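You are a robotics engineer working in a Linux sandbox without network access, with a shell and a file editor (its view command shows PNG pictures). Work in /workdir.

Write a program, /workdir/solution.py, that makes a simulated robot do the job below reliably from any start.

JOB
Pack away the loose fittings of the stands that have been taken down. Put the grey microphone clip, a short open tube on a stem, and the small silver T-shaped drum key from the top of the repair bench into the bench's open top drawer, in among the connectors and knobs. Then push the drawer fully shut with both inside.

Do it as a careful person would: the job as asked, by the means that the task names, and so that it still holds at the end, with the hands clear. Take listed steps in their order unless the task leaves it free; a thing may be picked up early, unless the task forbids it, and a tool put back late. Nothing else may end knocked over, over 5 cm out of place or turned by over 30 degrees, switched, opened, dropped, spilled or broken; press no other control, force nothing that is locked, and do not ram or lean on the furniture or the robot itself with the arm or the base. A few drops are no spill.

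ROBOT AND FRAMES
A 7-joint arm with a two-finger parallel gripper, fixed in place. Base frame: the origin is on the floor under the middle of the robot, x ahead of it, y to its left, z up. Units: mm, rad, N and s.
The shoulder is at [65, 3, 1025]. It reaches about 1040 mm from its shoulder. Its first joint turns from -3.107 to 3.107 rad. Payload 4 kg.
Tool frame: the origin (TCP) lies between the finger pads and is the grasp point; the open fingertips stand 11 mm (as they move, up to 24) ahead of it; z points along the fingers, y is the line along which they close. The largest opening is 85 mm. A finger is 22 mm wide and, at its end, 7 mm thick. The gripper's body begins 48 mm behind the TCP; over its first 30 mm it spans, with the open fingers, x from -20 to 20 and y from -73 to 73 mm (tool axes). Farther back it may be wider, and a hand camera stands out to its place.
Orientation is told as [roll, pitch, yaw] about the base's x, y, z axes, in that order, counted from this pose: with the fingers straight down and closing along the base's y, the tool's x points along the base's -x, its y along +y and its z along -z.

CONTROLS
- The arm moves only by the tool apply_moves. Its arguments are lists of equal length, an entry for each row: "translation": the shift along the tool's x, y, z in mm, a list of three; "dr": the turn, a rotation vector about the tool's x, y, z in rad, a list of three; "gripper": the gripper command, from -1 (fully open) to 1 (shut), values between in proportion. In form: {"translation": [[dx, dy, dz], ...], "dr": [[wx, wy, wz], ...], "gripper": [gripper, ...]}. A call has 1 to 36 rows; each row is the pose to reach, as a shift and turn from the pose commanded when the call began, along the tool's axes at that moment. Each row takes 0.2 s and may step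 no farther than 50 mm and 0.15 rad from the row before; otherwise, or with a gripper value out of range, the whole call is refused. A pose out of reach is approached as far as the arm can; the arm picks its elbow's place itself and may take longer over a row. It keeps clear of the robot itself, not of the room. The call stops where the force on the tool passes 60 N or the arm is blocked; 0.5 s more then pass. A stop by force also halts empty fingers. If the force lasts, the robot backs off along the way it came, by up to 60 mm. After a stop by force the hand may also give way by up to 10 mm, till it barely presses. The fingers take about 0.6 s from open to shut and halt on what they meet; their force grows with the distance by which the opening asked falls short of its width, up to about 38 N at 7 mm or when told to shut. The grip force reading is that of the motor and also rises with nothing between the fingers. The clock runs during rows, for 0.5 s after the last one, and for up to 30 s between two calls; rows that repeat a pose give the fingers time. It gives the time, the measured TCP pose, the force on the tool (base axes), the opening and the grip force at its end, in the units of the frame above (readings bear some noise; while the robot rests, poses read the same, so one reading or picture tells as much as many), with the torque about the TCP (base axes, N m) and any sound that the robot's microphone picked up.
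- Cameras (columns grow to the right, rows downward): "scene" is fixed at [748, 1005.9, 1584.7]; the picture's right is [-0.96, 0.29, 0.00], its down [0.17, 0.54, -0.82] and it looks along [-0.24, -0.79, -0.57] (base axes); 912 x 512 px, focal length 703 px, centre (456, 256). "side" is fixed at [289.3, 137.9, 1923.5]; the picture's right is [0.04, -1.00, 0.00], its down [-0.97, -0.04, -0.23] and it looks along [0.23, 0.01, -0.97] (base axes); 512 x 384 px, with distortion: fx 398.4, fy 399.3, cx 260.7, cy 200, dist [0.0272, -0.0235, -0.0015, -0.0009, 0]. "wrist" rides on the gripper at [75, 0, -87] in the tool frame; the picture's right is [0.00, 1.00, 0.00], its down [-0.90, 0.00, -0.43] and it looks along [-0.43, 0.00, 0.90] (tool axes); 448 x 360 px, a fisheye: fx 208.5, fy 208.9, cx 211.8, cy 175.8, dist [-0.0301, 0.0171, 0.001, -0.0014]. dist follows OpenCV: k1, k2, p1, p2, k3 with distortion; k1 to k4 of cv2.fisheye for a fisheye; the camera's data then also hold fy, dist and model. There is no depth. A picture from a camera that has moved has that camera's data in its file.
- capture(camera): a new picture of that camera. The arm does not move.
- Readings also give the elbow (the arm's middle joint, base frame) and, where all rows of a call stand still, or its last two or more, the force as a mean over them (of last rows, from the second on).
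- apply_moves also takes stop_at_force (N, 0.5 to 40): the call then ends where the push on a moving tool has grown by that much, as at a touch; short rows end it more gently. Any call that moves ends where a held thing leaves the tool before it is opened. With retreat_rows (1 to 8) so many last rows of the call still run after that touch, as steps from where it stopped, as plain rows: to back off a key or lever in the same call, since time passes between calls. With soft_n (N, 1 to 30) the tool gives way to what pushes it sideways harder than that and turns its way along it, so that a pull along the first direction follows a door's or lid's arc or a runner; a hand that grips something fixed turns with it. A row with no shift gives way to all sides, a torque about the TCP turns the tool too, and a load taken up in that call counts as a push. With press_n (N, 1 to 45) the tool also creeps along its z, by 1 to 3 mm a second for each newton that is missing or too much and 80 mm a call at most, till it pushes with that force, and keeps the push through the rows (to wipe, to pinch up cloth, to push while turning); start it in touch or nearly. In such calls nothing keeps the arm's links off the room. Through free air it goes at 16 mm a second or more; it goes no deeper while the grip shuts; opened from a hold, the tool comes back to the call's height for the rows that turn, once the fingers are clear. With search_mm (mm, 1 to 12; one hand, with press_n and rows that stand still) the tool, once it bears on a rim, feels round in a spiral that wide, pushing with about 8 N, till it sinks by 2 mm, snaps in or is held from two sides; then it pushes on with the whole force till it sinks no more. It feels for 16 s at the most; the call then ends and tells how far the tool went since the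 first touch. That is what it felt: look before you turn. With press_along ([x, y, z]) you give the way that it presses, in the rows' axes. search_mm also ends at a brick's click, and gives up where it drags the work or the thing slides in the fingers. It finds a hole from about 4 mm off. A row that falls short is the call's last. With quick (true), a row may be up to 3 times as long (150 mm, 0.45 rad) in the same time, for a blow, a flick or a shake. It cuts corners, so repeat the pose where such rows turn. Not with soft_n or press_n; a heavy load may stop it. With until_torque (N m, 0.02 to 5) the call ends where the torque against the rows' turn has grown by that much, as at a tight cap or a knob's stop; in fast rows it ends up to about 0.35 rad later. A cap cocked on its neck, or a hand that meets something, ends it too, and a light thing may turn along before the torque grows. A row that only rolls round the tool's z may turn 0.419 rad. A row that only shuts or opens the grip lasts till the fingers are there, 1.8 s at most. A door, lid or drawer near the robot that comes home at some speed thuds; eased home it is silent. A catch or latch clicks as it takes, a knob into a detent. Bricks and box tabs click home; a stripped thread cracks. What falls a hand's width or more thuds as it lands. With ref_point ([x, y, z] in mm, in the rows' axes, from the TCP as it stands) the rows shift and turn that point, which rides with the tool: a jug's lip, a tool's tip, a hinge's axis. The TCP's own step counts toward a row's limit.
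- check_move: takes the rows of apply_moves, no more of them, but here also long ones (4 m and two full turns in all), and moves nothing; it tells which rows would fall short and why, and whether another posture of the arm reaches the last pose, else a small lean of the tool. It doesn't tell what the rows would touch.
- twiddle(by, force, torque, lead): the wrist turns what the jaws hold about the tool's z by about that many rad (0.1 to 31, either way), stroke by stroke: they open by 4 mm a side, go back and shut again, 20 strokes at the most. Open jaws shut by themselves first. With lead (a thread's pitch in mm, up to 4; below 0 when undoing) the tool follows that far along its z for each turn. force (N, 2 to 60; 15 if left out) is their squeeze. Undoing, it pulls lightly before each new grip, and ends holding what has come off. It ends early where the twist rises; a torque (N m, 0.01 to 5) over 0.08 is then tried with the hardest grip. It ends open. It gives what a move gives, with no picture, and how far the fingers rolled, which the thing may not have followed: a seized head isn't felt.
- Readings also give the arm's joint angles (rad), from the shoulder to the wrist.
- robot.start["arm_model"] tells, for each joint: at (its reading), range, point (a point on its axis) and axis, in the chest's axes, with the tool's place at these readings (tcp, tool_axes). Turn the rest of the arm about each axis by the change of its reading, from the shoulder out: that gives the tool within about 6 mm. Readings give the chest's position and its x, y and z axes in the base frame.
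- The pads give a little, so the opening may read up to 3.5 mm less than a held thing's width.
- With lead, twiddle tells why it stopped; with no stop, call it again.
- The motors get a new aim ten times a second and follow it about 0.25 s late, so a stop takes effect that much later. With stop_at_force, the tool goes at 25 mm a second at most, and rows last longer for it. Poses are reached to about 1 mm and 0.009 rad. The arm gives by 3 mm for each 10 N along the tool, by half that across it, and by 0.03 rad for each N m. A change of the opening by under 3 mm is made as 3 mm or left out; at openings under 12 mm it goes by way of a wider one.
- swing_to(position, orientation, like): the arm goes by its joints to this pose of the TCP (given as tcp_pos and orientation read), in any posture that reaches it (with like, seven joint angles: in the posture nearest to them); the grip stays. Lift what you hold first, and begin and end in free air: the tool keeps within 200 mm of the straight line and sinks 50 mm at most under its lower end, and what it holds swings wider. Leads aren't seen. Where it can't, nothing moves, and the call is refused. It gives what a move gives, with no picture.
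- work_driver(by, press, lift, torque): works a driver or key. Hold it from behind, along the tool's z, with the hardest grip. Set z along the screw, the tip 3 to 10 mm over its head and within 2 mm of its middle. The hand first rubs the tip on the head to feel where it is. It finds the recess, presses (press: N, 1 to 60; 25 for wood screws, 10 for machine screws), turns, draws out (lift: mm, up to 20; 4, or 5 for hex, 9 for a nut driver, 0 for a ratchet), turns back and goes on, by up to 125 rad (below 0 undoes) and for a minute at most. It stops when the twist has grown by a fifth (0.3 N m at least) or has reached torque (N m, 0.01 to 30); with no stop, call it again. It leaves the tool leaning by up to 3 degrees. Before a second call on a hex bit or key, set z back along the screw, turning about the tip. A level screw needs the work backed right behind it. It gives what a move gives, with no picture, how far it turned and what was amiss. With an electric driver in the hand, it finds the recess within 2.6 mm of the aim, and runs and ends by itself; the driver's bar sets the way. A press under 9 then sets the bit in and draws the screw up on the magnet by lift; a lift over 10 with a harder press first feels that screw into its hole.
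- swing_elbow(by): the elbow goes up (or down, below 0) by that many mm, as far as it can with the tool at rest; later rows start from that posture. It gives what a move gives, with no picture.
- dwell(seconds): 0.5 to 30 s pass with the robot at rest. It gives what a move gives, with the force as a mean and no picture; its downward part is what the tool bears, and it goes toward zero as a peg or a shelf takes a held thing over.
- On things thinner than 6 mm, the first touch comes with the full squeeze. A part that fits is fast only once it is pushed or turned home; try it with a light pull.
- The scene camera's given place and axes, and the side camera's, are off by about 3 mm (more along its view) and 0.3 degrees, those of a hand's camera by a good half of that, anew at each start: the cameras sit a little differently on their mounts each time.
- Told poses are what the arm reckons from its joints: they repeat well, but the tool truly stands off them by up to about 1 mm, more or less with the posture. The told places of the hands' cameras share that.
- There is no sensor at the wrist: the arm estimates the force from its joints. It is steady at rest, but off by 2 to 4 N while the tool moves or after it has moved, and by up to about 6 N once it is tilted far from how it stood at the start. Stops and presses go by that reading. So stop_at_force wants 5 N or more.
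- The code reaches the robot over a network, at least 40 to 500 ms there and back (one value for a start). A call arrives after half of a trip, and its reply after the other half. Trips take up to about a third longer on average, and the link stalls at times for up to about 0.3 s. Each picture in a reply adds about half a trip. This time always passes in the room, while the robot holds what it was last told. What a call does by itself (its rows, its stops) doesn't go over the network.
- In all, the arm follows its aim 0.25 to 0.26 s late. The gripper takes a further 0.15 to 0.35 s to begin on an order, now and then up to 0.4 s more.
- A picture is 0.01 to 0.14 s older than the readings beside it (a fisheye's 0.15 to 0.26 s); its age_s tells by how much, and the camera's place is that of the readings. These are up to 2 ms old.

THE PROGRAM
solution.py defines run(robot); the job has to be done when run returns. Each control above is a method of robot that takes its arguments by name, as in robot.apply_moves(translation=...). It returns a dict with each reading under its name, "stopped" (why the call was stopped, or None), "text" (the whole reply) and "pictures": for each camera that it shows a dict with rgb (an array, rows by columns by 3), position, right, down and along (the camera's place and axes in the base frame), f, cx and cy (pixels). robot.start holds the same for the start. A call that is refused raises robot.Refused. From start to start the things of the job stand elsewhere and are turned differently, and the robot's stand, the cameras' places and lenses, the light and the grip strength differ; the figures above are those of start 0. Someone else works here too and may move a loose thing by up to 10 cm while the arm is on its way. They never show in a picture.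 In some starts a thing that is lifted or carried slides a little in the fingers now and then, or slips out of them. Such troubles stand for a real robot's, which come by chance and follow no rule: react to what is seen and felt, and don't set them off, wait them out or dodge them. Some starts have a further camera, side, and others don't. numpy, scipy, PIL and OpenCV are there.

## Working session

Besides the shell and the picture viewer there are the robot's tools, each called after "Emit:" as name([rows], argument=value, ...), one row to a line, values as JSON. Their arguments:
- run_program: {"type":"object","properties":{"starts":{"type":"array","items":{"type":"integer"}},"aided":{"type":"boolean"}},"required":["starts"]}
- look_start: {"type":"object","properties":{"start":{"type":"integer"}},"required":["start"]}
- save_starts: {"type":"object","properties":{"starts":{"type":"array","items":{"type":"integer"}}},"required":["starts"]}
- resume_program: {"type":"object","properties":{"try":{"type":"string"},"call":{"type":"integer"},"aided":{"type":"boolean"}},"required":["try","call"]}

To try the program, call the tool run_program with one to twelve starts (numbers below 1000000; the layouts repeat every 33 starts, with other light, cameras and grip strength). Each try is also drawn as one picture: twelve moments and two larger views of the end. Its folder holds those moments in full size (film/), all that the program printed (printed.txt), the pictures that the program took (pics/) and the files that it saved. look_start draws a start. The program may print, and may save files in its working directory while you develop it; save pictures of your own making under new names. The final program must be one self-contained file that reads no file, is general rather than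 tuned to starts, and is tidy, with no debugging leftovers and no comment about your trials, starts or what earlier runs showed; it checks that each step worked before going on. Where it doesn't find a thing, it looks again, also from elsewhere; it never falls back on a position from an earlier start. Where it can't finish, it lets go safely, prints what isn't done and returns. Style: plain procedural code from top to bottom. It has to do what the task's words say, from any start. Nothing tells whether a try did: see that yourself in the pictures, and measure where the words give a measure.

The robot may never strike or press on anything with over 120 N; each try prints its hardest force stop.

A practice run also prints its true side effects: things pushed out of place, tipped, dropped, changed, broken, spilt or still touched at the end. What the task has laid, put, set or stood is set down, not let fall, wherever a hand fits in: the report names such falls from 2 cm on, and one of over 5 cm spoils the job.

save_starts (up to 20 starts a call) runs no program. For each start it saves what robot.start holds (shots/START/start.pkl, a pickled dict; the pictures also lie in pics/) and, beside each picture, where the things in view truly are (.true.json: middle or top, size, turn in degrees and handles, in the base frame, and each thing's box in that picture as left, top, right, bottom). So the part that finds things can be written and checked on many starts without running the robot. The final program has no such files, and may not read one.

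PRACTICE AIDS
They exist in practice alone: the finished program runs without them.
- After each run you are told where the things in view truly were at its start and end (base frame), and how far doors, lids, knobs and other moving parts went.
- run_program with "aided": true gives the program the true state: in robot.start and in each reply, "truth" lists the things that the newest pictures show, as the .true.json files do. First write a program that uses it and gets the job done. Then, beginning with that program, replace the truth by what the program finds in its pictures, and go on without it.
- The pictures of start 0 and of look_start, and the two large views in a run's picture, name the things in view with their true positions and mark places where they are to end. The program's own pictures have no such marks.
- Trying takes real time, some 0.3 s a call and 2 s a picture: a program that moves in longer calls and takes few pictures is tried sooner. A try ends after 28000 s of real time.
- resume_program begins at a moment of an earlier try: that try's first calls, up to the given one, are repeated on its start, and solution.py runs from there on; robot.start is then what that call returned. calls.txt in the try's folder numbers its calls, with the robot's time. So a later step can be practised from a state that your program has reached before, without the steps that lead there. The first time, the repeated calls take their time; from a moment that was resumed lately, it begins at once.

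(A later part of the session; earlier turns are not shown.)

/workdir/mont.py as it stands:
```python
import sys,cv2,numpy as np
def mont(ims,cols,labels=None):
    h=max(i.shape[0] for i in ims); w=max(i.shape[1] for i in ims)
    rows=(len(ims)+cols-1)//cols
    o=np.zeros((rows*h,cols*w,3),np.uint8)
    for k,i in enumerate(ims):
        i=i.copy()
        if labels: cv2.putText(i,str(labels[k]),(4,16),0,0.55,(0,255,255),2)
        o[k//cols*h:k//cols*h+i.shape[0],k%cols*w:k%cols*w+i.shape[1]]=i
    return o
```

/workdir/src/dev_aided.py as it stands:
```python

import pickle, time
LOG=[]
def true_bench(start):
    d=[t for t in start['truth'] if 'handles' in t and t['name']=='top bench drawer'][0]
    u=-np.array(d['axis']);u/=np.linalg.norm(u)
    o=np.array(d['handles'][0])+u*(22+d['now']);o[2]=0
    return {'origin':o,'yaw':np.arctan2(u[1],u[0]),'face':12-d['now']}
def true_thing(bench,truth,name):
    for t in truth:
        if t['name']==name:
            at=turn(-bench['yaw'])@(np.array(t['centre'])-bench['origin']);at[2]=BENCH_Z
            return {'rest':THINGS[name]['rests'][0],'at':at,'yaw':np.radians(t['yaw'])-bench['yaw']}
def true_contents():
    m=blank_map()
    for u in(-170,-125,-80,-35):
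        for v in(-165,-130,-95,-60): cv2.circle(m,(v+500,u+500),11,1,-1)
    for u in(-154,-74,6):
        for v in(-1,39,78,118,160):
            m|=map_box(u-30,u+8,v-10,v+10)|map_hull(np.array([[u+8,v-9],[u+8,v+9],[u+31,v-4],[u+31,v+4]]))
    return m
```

```bash
cd /workdir; cat src/30_plan.py src/40_task.py src/dev_wrap.py
```

```text
# ---------------------------------------------------------------- choosing grasps and places

def blank_map():
    """A map of the bench's frame, a pixel to a mm: rows go along u, columns along v."""
    return np.zeros((2 * MAP_HALF, 2 * MAP_HALF), np.uint8)


def disc(radius):
    return cv2.getStructuringElement(cv2.MORPH_ELLIPSE, (2 * radius + 1, 2 * radius + 1))


def map_box(u0, u1, v0, v1):
    mask = blank_map()
    u0, u1, v0, v1 = (int(np.clip(round(x) + MAP_HALF, 0, 2 * MAP_HALF)) for x in (u0, u1, v0, v1))
    mask[u0:u1 + 1, v0:v1 + 1] = 1
    return mask


def map_hull(points):
    mask = blank_map()
    cv2.fillConvexPoly(mask, cv2.convexHull(np.rint(points[:, 1::-1] + MAP_HALF).astype(np.int32)), 1)
    return mask


def footprint(thing):
    rods = np.split(placed(thing, surface_points(thing["rest"])), len(RESTS[thing["rest"]]["rods"]))
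    return np.max([map_hull(rod) for rod in rods], axis=0)


def obstacle(mask, top, margin):
    """What stands on the mask up to the height top, and should be passed by the margin."""
    outside = cv2.distanceTransform(1 - mask, cv2.DIST_L2, cv2.DIST_MASK_PRECISE)
    inside = cv2.distanceTransform(mask, cv2.DIST_L2, cv2.DIST_MASK_PRECISE)
    return {"distance": np.minimum(outside, 999) - inside, "top": top, "margin": margin}


def furniture(bench):
    face = bench["face"]
    walls = map_box(face, 0, -PANEL_V, PANEL_V) - map_box(face + INNER_U, 0, -INNER_V, INNER_V)
    return [obstacle(map_box(0, MAP_HALF, BENCH_END_V, MAP_HALF), BENCH_Z, 8), obstacle(walls, PANEL_Z, 8)]


def slack(obstacles, points, shifts=np.zeros((1, 2))):
    """For each level shift: by how much the points, coming from above, clear all the margins."""
    least = np.full(len(shifts), 20.0)
    points = points[np.argsort(points[:, 2])]
    cells = np.clip(np.rint(points[:, :2]) + MAP_HALF, 0, 2 * MAP_HALF - 1).astype(np.int32) @ [2 * MAP_HALF, 1]
    cells, lowest = np.unique(cells, return_index=True)
    steps = np.rint(shifts).astype(np.int32) @ [2 * MAP_HALF, 1]
    for item in obstacles:
        over = (points[lowest, 2] - item["top"]).astype(np.float32)
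        low = over < item["margin"] + 8
        if low.any():
            aside, over = item["distance"].take(cells[low] + steps[:, None], mode="clip"), over[low]
            apart = np.sqrt(np.maximum(aside, 0) ** 2 + np.maximum(over, 0) ** 2)
            clear = apart + np.minimum(np.maximum(aside, over), 0)
            least = np.minimum(least, clear.min(1) - item["margin"])
    return least


def hand_at(pose, points):
    return points @ hand_axes(pose[3], pose[4]).T + pose[:3]


def grip_pose(grip, side, lean):
    """The hand's pose in the thing's frame: the fingers' lower corners at the grip's tip height,
    and what the pads span at the grip's height centred on its point."""
    x, y, z, closing, width, tip_z, _ = grip
    heading, depth = closing + side * np.pi / 2, z - tip_z
    behind = depth * np.tan(lean)
    ahead = min(depth / max(np.tan(lean), 1e-6), 22 / np.cos(lean) - behind)
    corner = np.array([x, y, tip_z]) - turn(heading)[:, 0] * (ahead - behind) / 2
    return np.r_[corner - hand_axes(heading, lean) @ [-11, 0, tip_reach(width)], heading, lean]


def pose_on(job, thing, local):
    return unwound(job, np.r_[placed(thing, local[:3]), local[3] + thing["yaw"], local[4]])


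def carried(thing, pose):
    """The pose that holds the thing at the height for carrying."""
    return shifted(pose, z=BENCH_Z + CARRY_HEIGHT - thing["at"][2])


def grasp_options(job, thing, obstacles):
    """The ways to take the thing that are in reach, with the least leans that do."""
    options = []
    for grip in RESTS[thing["rest"]]["grips"]:
        width = grip[4]
        for side in (1, -1):
            found = 0
            for lean in np.radians([0, 10, 18, 25, 31, 37, 43]):
                local = grip_pose(grip, side, lean)
                pose = pose_on(job, thing, local)
                if not in_reach(job, shifted(pose, back=STAND_OFF), pose, carried(thing, pose)):
                    continue
                room, opening = max((min(slack(obstacles, hand_at(pose, hand_points(width + gap)))[0], 3)
                                     + gap / 8, width + gap) for gap in (10, 16, 24))
                options.append({"local": local, "width": width, "opening": opening,
                                "score": room - grip[6] - 4 * lean})
                found += 1
                if found == 2:
                    break
    return sorted(options, key=lambda option: -option["score"])


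def free_spots(bench, rest, obstacles):
    """For each turn of the thing, the spots on the drawer's floor where it has most room."""
    spots = np.mgrid[round(bench["face"]) + INNER_U + 40:-40:2, 45 - INNER_V:INNER_V - 45:2].reshape(2, -1).T
    spots = spots[slack(obstacles, np.array([[0, 0, FLOOR_Z]]), spots) > 2]
    result = []
    for yaw in np.radians(np.arange(0, 360, 15)):
        room = slack(obstacles, surface_points(rest) @ turn(yaw).T + [0, 0, FLOOR_Z], spots)
        good = np.flatnonzero(room > min(room.max(initial=0), 5) - 3)
        good = good[::1 + len(good) // 500]
        if len(good):
            result.append((yaw, spots[good], room[good]))
    return result


def choose_place(job, thing, options, obstacles, reserved=()):
    """The best of the grasps, together with a place in the drawer for it."""
    best = None
    spots = free_spots(job["bench"], thing["rest"], obstacles[2:] + list(reserved))
    for option in options:
        points = hand_points(option["width"] + 6)
        start = carried(thing, pose_on(job, thing, option["local"]))
        for yaw, shifts, room in spots:
            if best and option["score"] + min(room.max(), 7) < best["score"]:
                continue
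            goal = {"rest": thing["rest"], "at": np.array([0, 0, FLOOR_Z]), "yaw": yaw}
            hand = hand_at(pose_on(job, goal, option["local"]), points)
            room = np.minimum(room, slack(obstacles[2:], hand, shifts))
            walls = slack(obstacles[:2], hand, shifts)
            scores = np.where(walls < 0, -np.inf, np.minimum(room, 7) + 0.05 * room + 0.1 * walls)
            for i in np.argsort(-scores)[:40:8]:
                goal["at"] = np.r_[shifts[i], FLOOR_Z]
                pose = pose_on(job, goal, option["local"])
                score = option["score"] + scores[i] - 0.8 * abs(pose[3] - start[3])
                if scores[i] == -np.inf or (best and score < best["score"]):
                    break
                if in_reach(job, start, carried(goal, pose), pose):
                    best = dict(option, goal=goal, score=score, room=room[i])
                    break
    return best



# ---------------------------------------------------------------- getting to know the place

def aimed_at(job, point, heading, leans, distance=VIEW_DISTANCE):
    """The first pose in reach, of those with these leans in degrees, that points the hand at the point."""
    poses = [unwound(job, shifted(np.r_[point, np.radians([heading, lean])], back=distance)) for lean in leans]
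    return next((pose for pose in poses if in_reach(job, pose)), poses[0])


def overview_pose(job):
    return aimed_at(job, [100, -70, BENCH_Z], 0, (28, 34, 40), 215)


def find_bench(job):
    """Find the bench and its open drawer, and bring the hand over them. Gives the view from there."""
    start, robot = job["robot"].start, job["robot"]
    views = [view_of(start, camera) for camera in start["pictures"]]
    ahead = {"origin": np.array([450.0, 0, 0]), "yaw": 0.0}
    half_turn, faces = np.radians(np.arange(-90, 91, 3)), (-390, -110)
    for azimuth in (0.6, 0.0, 1.2, -0.6, -1.2, None):
        job["bench"] = fit_bench(views, ahead, 800, 8, half_turn, faces)
        if job["bench"]["score"] > 30:
            break
        if azimuth is None:
            return None
        job["bench"] = {"origin": job["arm"]["shoulder"] * [1, 1, 0], "yaw": azimuth}
        swing(job, np.array([380, 0, 1220, 0, 0.5]))
        views += [look(job), view_of(robot.capture(camera="scene"), "scene")]
    for _ in range(3):
        guess = job["bench"]
        if not swing(job, overview_pose(job)):
            return None
        views.append(look(job))
        job["bench"] = fit_bench(views, guess, 200, 6, half_turn, faces)
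        if np.linalg.norm(job["bench"]["origin"] - guess["origin"]) < 40 and abs(job["bench"]["yaw"] - guess["yaw"]) < 0.1:
            job["wood"] = bench_colour(views[-1], job["bench"])
            return views[-1]
    return None


def drawer_views(job):
    """Look into the drawer from three sides."""
    middle, views = [job["bench"]["face"] / 2 - 3, -10, FLOOR_Z + 10], []
    for heading, leans in ((90, (5, 15, 25, 35)), (0, (30, 20, 40)), (-90, (0, -10, -20, -30))):
        pose = aimed_at(job, middle, heading, leans)
        if move(job, pose) if views else travel(job, pose):
            views.append(look(job))
    return views


def study_drawer(job, overview):
    """Measure the wrist camera's mount, the bench's exact place and what lies in the drawer."""
    views = drawer_views(job)
    if len(views) < 2:
        return False
    job["mount"] = mount_error([overview] + views, job["bench"])
    views = [remounted(view, job["mount"]) for view in [overview] + views]
    face = job["bench"]["face"]
    job["bench"] = fit_bench(views, job["bench"], 16, 2, np.radians(np.arange(-3, 3.1, 0.5)), (face - 12, face + 12))
    job["contents"] = obstacle(contents_map(views[1:], job["bench"]), FLOOR_Z + CONTENTS_HEIGHT, 0)
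    job["overview"] = views[0]
    return True


# ---------------------------------------------------------------- packing a thing away

def find_on_bench(job, name):
    """The thing and the view that shows it: from over the whole bench, else from nearer and other sides."""
    looks = [overview_pose(job)] + [aimed_at(job, [u, v, BENCH_Z], heading, (20, 28, 36, 43), 150)
                                    for u, v, heading in ((110, -160, 0), (130, -20, 45), (150, 110, 0))]
    for pose in looks:
        if travel(job, pose):
            view = look(job)
            thing = search(job, view, name, BENCH_AREA, BENCH_Z)
            if thing:
                return thing, view
    return None, None


def find_in_drawer(job, name, near):
    """The thing as it rests in the drawer near the given place, or None."""
    for heading, leans in ((0, (20, 30, 10)), (70, (10, 20, 30)), (-50, (10, 0, -10))):
        if travel(job, aimed_at(job, near["at"], heading, leans, VIEW_DISTANCE + 10)):
            thing = search(job, look(job), name, around(near, 35), FLOOR_Z)
            if thing:
                return thing
    return None


def drawer_obstacles(job):
    packed = [obstacle(footprint(thing), placed(thing, surface_points(thing["rest"]))[:, 2].max(), 4)
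              for thing in job["packed"].values()]
    return furniture(job["bench"]) + [job["contents"]] + packed


def room_to_keep(job, name):
    """The room that the things still to come will need in the drawer, as obstacles."""
    kept = []
    for other in THINGS:
        if other != name and other not in job["packed"]:
            thing = search(job, job["overview"], other, BENCH_AREA, BENCH_Z)
            plan = thing and choose_place(job, thing, grasp_options(job, thing, clutter(job, job["overview"], thing)),
                                          drawer_obstacles(job))
            if plan:
                hand = hand_at(pose_on(job, plan["goal"], plan["local"]), hand_points(plan["width"] + 6))
                kept.append(obstacle(map_hull(hand[hand[:, 2] < FLOOR_Z + 75]) | footprint(plan["goal"]), 2000, 15))
    return kept


def take_aim(job, name, thing, view, kept):
    """Bring the open hand over the thing, until a close look finds it where the plan has it."""
    for _ in range(4):
        options = grasp_options(job, thing, clutter(job, view, thing))
        plan = (choose_place(job, thing, options, drawer_obstacles(job), kept)
                or choose_place(job, thing, options, drawer_obstacles(job)))
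        if not plan or not travel(job, shifted(pose_on(job, thing, plan["local"]), back=STAND_OFF)):
            return None
        view = look(job)
        seen = search(job, view, name, around(thing, 35), BENCH_Z) or search(job, view, name, around(thing, 105), BENCH_Z)
        if not seen:
            return None
        period = np.radians(RESTS[seen["rest"]]["period"])
        turned = (seen["yaw"] - thing["yaw"] + period / 2) % period - period / 2
        if seen["rest"] == thing["rest"] and np.linalg.norm(seen["at"] - thing["at"]) < 8 and abs(turned) < 0.2:
            return dict(plan, thing=dict(seen, yaw=thing["yaw"] + turned))
        thing = seen
    return None


def holding(job, plan):
    return abs(job["now"]["width"] - plan["width"]) < 4.5


def pick_up(job, plan):
    grasp = pose_on(job, plan["thing"], plan["local"])
    job["opening"] = plan["opening"]
    arrived = move(job, shifted(grasp, back=30), step=15) and move(job, shifted(grasp, back=4), step=6, stop_at_force=9)
    if arrived:
        move(job, grasp, step=2, stop_at_force=9)
        set_opening(job, 0)
    return arrived and holding(job, plan) and move(job, carried(plan["thing"], grasp), step=15) and holding(job, plan)


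def lower(job, pose):
    """Lower what the hand holds till it touches. Gives the height over the pose at which it did."""
    if move(job, shifted(pose, z=8), step=5, stop_at_force=7):
        move(job, shifted(pose, z=-3), step=1.2, stop_at_force=6)
    return hand_pose(job)[2] - pose[2]


def let_go(job):
    """Open the fingers a little, take the hand straight up, and open it fully."""
    set_opening(job, max(job["opening"], job["now"]["width"] + 7))
    move(job, shifted(hand_pose(job), z=40), step=10)
    rise(job)
    job["opening"] = FULL_OPENING


def put_in_drawer(job, plan):
    pose = pose_on(job, plan["goal"], plan["local"])
    if not move(job, carried(plan["goal"], pose), shifted(pose, z=35)) or not holding(job, plan):
        return False
    look(job)
    lower(job, pose)
    return holding(job, plan)


def pack(job, name):
    kept = room_to_keep(job, name)
    for _ in range(5):
        thing, view = find_on_bench(job, name)
        if not thing:
            return False
        plan = take_aim(job, name, thing, view, kept)
        if not plan:
            continue
        done = pick_up(job, plan) and look(job) and put_in_drawer(job, plan)
        let_go(job)
        thing = done and find_in_drawer(job, name, plan["goal"])
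        if thing:
            job["packed"][name] = thing
            return True
    return False


# ---------------------------------------------------------------- shutting the drawer

def pushing_pose(face, lean):
    """The pose in which the side of the shut fingers lies on the handle of a drawer at this place."""
    contact = hand_axes(0, lean) @ [11 + HANDLE_RADIUS, 0, 8]
    return np.r_[np.array([face + HANDLE_U, 0, HANDLE_Z]) - contact, 0, lean]


def shut_drawer(job):
    face = job["bench"]["face"]
    for lean in np.radians([35, 30, 25]):
        ready, home = shifted(pushing_pose(face, lean), u=-30), pushing_pose(SHUT_FACE_U, lean)
        if in_reach(job, shifted(ready, z=TRAVEL_Z - ready[2]), ready, shifted(home, u=8)):
            break
    job["opening"] = 0
    if not travel(job, shifted(ready, z=80)):
        return False
    look(job)
    if not move(job, ready, step=12, stop_at_force=12):
        return False
    for _ in range(3):
        if move(job, shifted(home, u=-15), step=5, stop_at_force=30):
            move(job, shifted(home, u=8), step=2, stop_at_force=20)
        move(job, shifted(hand_pose(job), u=-35))
        handle = handle_place(look(job), job["bench"])
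        if handle is not None and handle > SHUT_FACE_U + HANDLE_U - 4:
            return True
    return False


# ---------------------------------------------------------------- the job

def work(job):
    """Do the steps in their order. Gives what is left undone, or None."""
    overview = find_bench(job)
    if not overview or not study_drawer(job, overview):
        return "the open drawer wasn't found, so nothing was packed away"
    for name in THINGS:
        if not pack(job, name):
            return f"the {name} isn't known to be in the drawer, and the drawer is still open"
    if not shut_drawer(job):
        return "both things are in the drawer, but it isn't known to be fully shut"
    return None


def run(robot):
    job = {"robot": robot, "now": robot.start, "arm": arm_measures(robot.start), "opening": FULL_OPENING,
           "mount": np.zeros(6), "packed": {}}
    undone = work(job)
    rise(job)
    print(f"Not done: {undone}." if undone else "Done: the clip and the key are in the drawer, and it is shut.")


# ---- development wrapper: logs everything, uses the truth only to report errors
import pickle, time
_LOG=[];_OUT=open('out.txt','w');_S={'truth':{}, 'depth':0}
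def _pr(*a): print(*a,file=_OUT,flush=True)
def _fmt(x):
    if isinstance(x,dict):
        if 'layers' in x: return 'view'
        return '{'+', '.join('%s %s'%(k,_fmt(v)) for k,v in x.items() if k not in('local',))+'}'
    if isinstance(x,(tuple,list)): return '['+', '.join(_fmt(v) for v in x)+']'
    if isinstance(x,np.ndarray): return np.array2string(x,precision=3 if x.shape==(6,) else 1,suppress_small=True).replace('  ',' ') if x.size<9 else 'arr'
    if isinstance(x,(float,np.floating)): return '%.2f'%x
    return str(x)
_SKIP=('t','tcp_pos','orientation','contact_force','mean force','wrist_torque','width','grasp_force','joint angles','elbow','chest position','chest axes','joints allow')
class _Robot:
    def __init__(s,r): s.r=r;s.start=r.start;s.Refused=r.Refused;s.n=0
    def __getattr__(s,k):
        def f(**kw):
            r=getattr(s.r,k)(**kw);s.n+=1;job=_S['job']
            if k=='capture':
                for t in r.get('truth') or []: _S['truth'][t['name']]=t
                _LOG.append({'tag':'/'.join(_S['stack']),'cam':kw['camera'],'pic':r['pictures'][kw['camera']],'truth':r.get('truth'),'now':{a:b for a,b in job['now'].items() if a not in('pictures','truth','arm_model')},'bench':dict(job['bench']),'mount':job['mount'],'wood':job.get('wood'),'call':s.n})
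                _pr('    pic',len(_LOG)-1,[(t['name'][-4:],_fmt(turn(-job['bench']['yaw'])@(np.array(t['centre'])-job['bench']['origin'])),round(t['yaw']-np.degrees(job['bench']['yaw'])),t.get('tilt')) for t in r.get('truth') or [] if t['name'] in THINGS])
            elif k!='dwell' and 'tcp_pos' in r:
                p=hand_pose(dict(job,now=r));ex=[l for l in r['text'].split('\n') if not l.startswith(_SKIP[1:]) and not l.startswith('t:')]
                _pr('    #%d t%.0f'%(s.n,r['t']),_fmt(p[:3]),np.round(np.degrees(p[3:])).astype(int),'F',r['contact_force'],'w',r['width'],r['stopped'] or '',*ex)
            return r
        return f
_S['stack']=[]
def _trace(name):
    f=globals()[name]
    def g(*a,**k):
        if a and isinstance(a[0],dict) and 'robot' in a[0]: _S['job']=a[0]
        _S['stack'].append(name);t0=time.process_time()
        r=f(*a,**k)
        _S['stack'].pop();_pr(' '*len(_S['stack'])+name,*[x for x in a if isinstance(x,str)],'->',_fmt(r)[:330],'(%.1fs)'%(time.process_time()-t0))
        return r
    globals()[name]=g
for _n in _TRACED: _trace(_n)
_run=run
def run(robot):
    pickle.dump(dict(robot.start),open('start.pkl','wb'))
    try: _run(_Robot(robot))
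    finally:
        pickle.dump(_LOG,open('log.pkl','wb'))
        d=[t for t in robot.start.get('truth') or [] if 'handles' in t and t['name']=='top bench drawer']
        if d:
            u=-np.array(d[0]['axis']);u/=np.linalg.norm(u);o=(np.array(d[0]['handles'][0])+u*(22+d[0]['now']))*[1,1,0];b=_S['job']['bench']
            _pr('bench error',_fmt(turn(-b['yaw'])@(b['origin']-o)),'%.1f'%np.degrees(b['yaw']-np.arctan2(u[1],u[0])),b['face'])
```

```bash
cd /workdir; cat runs/010_start7271/out.txt | cut -c1-260; cat dev.py showlog.py
```

```text
  fit_bench -> {origin [618. 224.  0.], yaw 0.00, face -240, score 96.54} (10.3s)
    #1 t19 [ -1.2 -69.7 1089.6] [ 0 28] F [-1.1, 0.5, -0.7] w 85.2 
    pic 0 [('clip', '[ 34. -114. 931.]', 18, 0), (' key', '[ 26. 54. 905.]', 23, 0)]
  fit_bench -> {origin [618. 230.  0.], yaw 0.00, face -240, score 111.03} (5.5s)
 find_bench -> view (16.4s)
    #4 t30 [-122.5 -25.9 923.4] [90  5] F [-1.3, 0.5, 0.1] w 85.2 
    pic 1 [('clip', '[ 34. -120. 931.]', 18, 0), (' key', '[ 26. 48. 905.]', 23, 0)]
    #7 t35 [-217.8  -9.5 898.7] [ 0 30] F [-1.4, 0.6, 0.6] w 85.2 
    pic 2 [('clip', '[ 34. -120. 931.]', 18, 0), (' key', '[ 26. 48. 905.]', 23, 0)]
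    #10 t39 [-122.8 -10.5 923.5] [-90   0] F [-0.9, -1.3, 0.9] w 85.2 
    pic 3 [('clip', '[ 34. -120. 931.]', 18, 0), (' key', '[ 26. 48. 905.]', 23, 0)]
  drawer_views -> [view, view, view] (0.1s)
  mount_error -> [ 0.004 -0.003 0.002 1.879 -0.328 -0.612] (0.1s)
  fit_bench -> {origin [618. 228.  0.], yaw 0.00, face -236, score 79.37} (7.8s)
 study_drawer -> True (8.2s)
   search drum key -> {rest key lying, at [ 26. 49. 900.], yaw 0.40, score 0.48} (1.2s)
   choose_place -> {width 42, opening 66, score 12.31, goal {rest key lying, at [-100. -47. 724.], yaw 1.57}, room 5.00} (0.3s)
  room_to_keep microphone clip -> [{distance arr, top 2000, margin 15}] (2.0s)
    #13 t51 [-123.1  -9.4 1010.7] [-90   0] F [-1.2, 0.4, -1.1] w 85.2 
    #14 t55 [ -0.7 -70.3 1089.7] [ 0 28] F [-1.4, 0.8, 0.0] w 85.2 
    #15 t56 [ -0.8 -70.4 1089.8] [ 0 28] F [-0.7, 0.4, -0.2] w 85.2 
    pic 4 [('clip', '[ 34. -118. 931.]', 18, 0), (' key', '[ 26. 50. 905.]', 23, 0)]
   search microphone clip -> {rest clip standing, at [ 35. -119. 900.], yaw 0.30, score 0.67} (3.9s)
  find_on_bench microphone clip -> [{rest clip standing, at [ 35. -119. 900.], yaw 0.30, score 0.67}, view] (3.9s)
   choose_place -> {width 32, opening 56, score 14.06, goal {rest clip standing, at [-100. -111. 724.], yaw 0.00}, room 6.00} (0.1s)
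    #18 t67 [ 34.7 -118.5 1025.8] [107   0] F [-0.4, -0.4, -0.1] w 85.2 
    pic 5 [('clip', '[ 34. -118. 931.]', 18, 0), (' key', '[ 26. 50. 905.]', 23, 0)]
   search microphone clip -> {rest clip standing, at [ 35. -118. 900.], yaw 0.33, score 0.67} (0.3s)
  take_aim microphone clip -> {width 32, opening 56, score 14.06, goal {rest clip standing, at [-100. -111. 724.], yaw 0.00}, room 6.00, thing {rest clip standing, at [ 35. -118. 900.], yaw 0.33, score 0.67}} (2.0s)
    #21 t70 [ 34.7 -118.  980.8] [109   0] F [-1.2, -0.7, 1.6] w 56.0 
    #22 t72 [ 35.2 -118.  953.7] [109   0] F [-1.2, 0.7, 1.0] w 56.0 
    #23 t73 [ 35.4 -117.8 950.7] [109   0] F [-1.6, 0.1, 1.0] w 56.0 
    #24 t75 [ 35.3 -117.4 950.8] [109   0] F [-1.3, -0.7, 0.5] w 32.0 
    #25 t76 [ 34.7 -118.1 992.3] [109   0] F [-1.1, -0.8, -1.2] w 32.0 
  pick_up -> True (0.0s)
    pic 6 [('clip', '[ 34. -118. 972.]', 19, 1), (' key', '[ 26. 50. 905.]', 23, 0)]
    #28 t81 [ -99.2 -111.8 809.5] [90  0] F [-1.2, -0.5, 0.6] w 32.0 
    pic 7 [('clip', '[-100. -112. 789.]', 0, 0), (' key', '[ 26. 50. 905.]', 23, 0)]
    #31 t84 [ -99.9 -111.1 781.6] [90  0] F [-1.3, -0.3, 0.8] w 32.0 
    #32 t87 [ -99.8 -111.1 774.9] [90  0] F [-1.6, -0.3, 5.4] w 32.0 
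   lower -> 0.37 (0.0s)
  put_in_drawer -> True (0.0s)
    #33 t89 [-100. -111.2 774.9] [90  0] F [-1.0, -0.3, 1.1] w 39.2 
    #34 t91 [ -99.9 -110.9 812.3] [90  0] F [-1.0, -1.0, -1.0] w 39.2 
    #35 t93 [-101.3 -111.1 1010.3] [90  0] F [-1.6, -0.9, -0.8] w 39.2 
  let_go -> None (0.0s)
    #36 t97 [-167.5 -111.  911.2] [ 0 20] F [-1.2, -0.1, -0.1] w 84.8 
    pic 8 [('clip', '[-100. -110. 755.]', 0, 0), (' key', '[ 26. 50. 905.]', 23, 0)]
   search microphone clip -> {rest clip standing, at [ -99.5 -110.  724. ], yaw 0.00, score 0.48} (0.3s)
  find_in_drawer microphone clip -> {rest clip standing, at [ -99.5 -110.  724. ], yaw 0.00, score 0.48} (0.4s)
 pack microphone clip -> True (8.4s)
  room_to_keep drum key -> [] (0.0s)
    #39 t100 [-167.7 -111.8 1010.3] [ 0 20] F [-1.3, -0.3, -1.5] w 84.8 
    #40 t103 [ -0.4 -69.6 1088.6] [ 0 28] F [-1.5, 0.8, -0.5] w 84.8 
    pic 9 [('clip', '[-100. -110. 755.]', 0, 0), (' key', '[ 26. 50. 905.]', 23, 0)]
   search drum key -> {rest key lying, at [ 26.5 50. 900. ], yaw 0.38, score 0.46} (1.2s)
  find_on_bench drum key -> [{rest key lying, at [ 26.5 50. 900. ], yaw 0.38, score 0.46}, view] (1.2s)
   choose_place -> {width 46, opening 70, score 12.95, goal {rest key lying, at [-118. -31. 724.], yaw 0.00}, room 5.39} (0.4s)
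    #43 t111 [ 26.5 49.8 998. ] [112   0] F [-1.6, 0.6, 0.2] w 84.8 
    pic 10 [('clip', '[-100. -110. 755.]', 0, 0), (' key', '[ 26. 50. 905.]', 23, 0)]
   search drum key -> {rest key lying, at [ 25.5 50.5 900. ], yaw 0.37, score 0.30} (0.1s)
  take_aim drum key -> {width 46, opening 70, score 12.95, goal {rest key lying, at [-118. -31. 724.], yaw 0.00}, room 5.39, thing {rest key lying, at [ 25.5 50.5 900. ], yaw 0.37, score 0.30}} (1.3s)
    #46 t114 [ 25.8 51.1 952.4] [111   0] F [-0.4, -1.0, 1.2] w 70.0 
    #47 t116 [ 25.  49.7 925.4] [111   0] F [-1.4, -0.3, 1.3] w 70.0 
    #48 t117 [ 25.9 50.9 922.4] [111   0] F [-1.2, -0.3, 0.7] w 70.0 
    #49 t119 [ 25.8 50.9 922.5] [111   0] F [-1.3, -0.3, 0.7] w 46.4 
    #50 t120 [ 25.3 50.9 964.4] [111   0] F [-0.2, -0.5, -1.6] w 46.4 
  pick_up -> True (0.0s)
    pic 11 [('clip', '[-100. -110. 755.]', 0, 0), (' key', '[ 25. 50. 946.]', 23, 0)]
    #53 t125 [-119.1 -30.9 781.9] [90  0] F [-1.3, -0.1, 0.1] w 46.4 
    pic 12 [('clip', '[-100. -110. 755.]', 0, 0), (' key', '[-119. -32. 765.]', 2, 0)]
    #56 t128 [-117.9 -30.9 753.5] [90  0] F [-1.6, 0.3, 0.3] w 46.4 
    #57 t131 [-117.6 -31.1 746.6] [90  0] F [-1.0, -0.6, 1.7] w 46.4 stopped in row 10: the force on the tool changed by as much as was asked; the commanded pose now lies on the row's line, as far along as the tool got stopped in row 10: the force on the tool 
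   lower -> 0.33 (0.0s)
  put_in_drawer -> True (0.1s)
    #58 t133 [-117.6 -31.  746.6] [90  0] F [-0.9, -0.4, 0.7] w 53.2 
    #59 t134 [-117.4 -31.2 786.7] [90  0] F [-2.1, -0.9, -1.9] w 53.2 
    #60 t137 [-117.7 -31.8 1010.7] [90  0] F [-2.0, -0.2, -1.7] w 53.2 
  let_go -> None (0.0s)
    #61 t141 [-186.5 -30.9 911.4] [ 0 20] F [-1.5, 0.9, -0.2] w 85.2 
    pic 13 [('clip', '[-100. -110. 755.]', 0, 0), (' key', '[-118. -32. 729.]', 2, 7)]
   search drum key -> {rest key lying, at [-118.  -30.5 724. ], yaw 0.00, score 0.45} (0.1s)
  find_in_drawer drum key -> {rest key lying, at [-118.  -30.5 724. ], yaw 0.00, score 0.45} (0.1s)
 pack drum key -> True (2.8s)
    #64 t144 [-186.4 -31. 1010.2] [ 0 20] F [-0.9, 0.8, -0.5] w 0.0 
    #65 t147 [-317.1  0.5 877.6] [ 0 25] F [-1.3, 0.8, 1.3] w 0.0 
    pic 14 [('clip', '[-100. -110. 755.]', 0, 0), (' key', '[-118. -32. 729.]', 2, 7)]
    #68 t152 [-316.3  -0.2 798. ] [ 0 25] F [-2.3, 0.3, -0.5] w 0.0 
    #69 t160 [-140.3  0.2 798.4] [ 0 25] F [-6.0, 0.3, -2.7] w 0.0 
    #70 t164 [-53.9  0.3 798.2] [ 0 25] F [-4.7, -0.6, -0.3] w 0.0 
    #71 t167 [-37.1  1.8 797.3] [ 0 25] F [-14.4, 0.4, 0.5] w 0.0  heard: click
    #72 t168 [-64.5  0.7 798.3] [ 0 25] F [-0.7, 1.8, -0.8] w 0.0 
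    pic 15 [('clip', '[ 150. -110. 755.]', 0, 0), (' key', '[132. -32. 729.]', 2, 7)]
  handle_place -> -19.50 (0.0s)
 shut_drawer -> True (0.2s)
work -> None (36.0s)
    #75 t172 [ -64.9  1.9 1010.8] [ 0 25] F [-2.1, 1.0, -1.9] w 0.0 
bench error [-2. -2. 0.] 0.0 -236
import pickle,glob,json,time,sys
from mont import mont
for f in sorted(glob.glob('src/[0-9]*.py')): exec(compile(open(f).read(),f,'exec'))
exec(open('src/dev_aided.py').read())
DBG=[]
np.set_printoptions(precision=1,suppress=True,linewidth=200)
def load(n):
    s=pickle.load(open(f'shots/{n}/start.pkl','rb'));th={}
    for f in glob.glob(f'shots/{n}/pics/*.true.json'):
        for t in json.load(open(f))['things']:
            if 'top' not in t: th[t['name']]=t
    s['truth']=list(th.values())
    return s
SHOTS=sorted(int(d.split('/')[1]) for d in glob.glob('shots/*'))
def vw(e): return view_of(dict(e['now'],pictures={e['cam']:e['pic']}),e['cam'])
def berr(b,t): return np.r_[(turn(-t['yaw'])@(b['origin']-t['origin']))[:2],np.degrees(wrap(b['yaw']-t['yaw'])),b['face']-t['face']]
def rgbplan(view,b,us,vs,z,gain=1.0):
    px=project(view,level_grid(us,vs,z)@turn(b['yaw']).T+b['origin'])
    return np.ascontiguousarray((np.clip(cv2.remap(view['rgb'],px,None,cv2.INTER_CUBIC)[...,::-1]/255.*gain,0,1)**0.7*255).astype(np.uint8))
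def terr(f,t,per): 
    d=np.degrees(f['yaw']-t['yaw']);return np.r_[(f['at']-t['at'])[:2],(d+per/2)%per-per/2]
from lib import *
import sys
L=pickle.load(open(sys.argv[1]+'/log.pkl','rb'))
sel=eval(sys.argv[2]) if len(sys.argv)>2 else range(len(L))
ims=[cv2.resize(np.clip(L[i]['pic']['rgb'][...,::-1]*1.25,0,255).astype(np.uint8),(448,360)) for i in sel]
cv2.imwrite('v/a.png',mont(ims,4,['%d %s'%(i,L[i]['tag']) for i in sel]))
```

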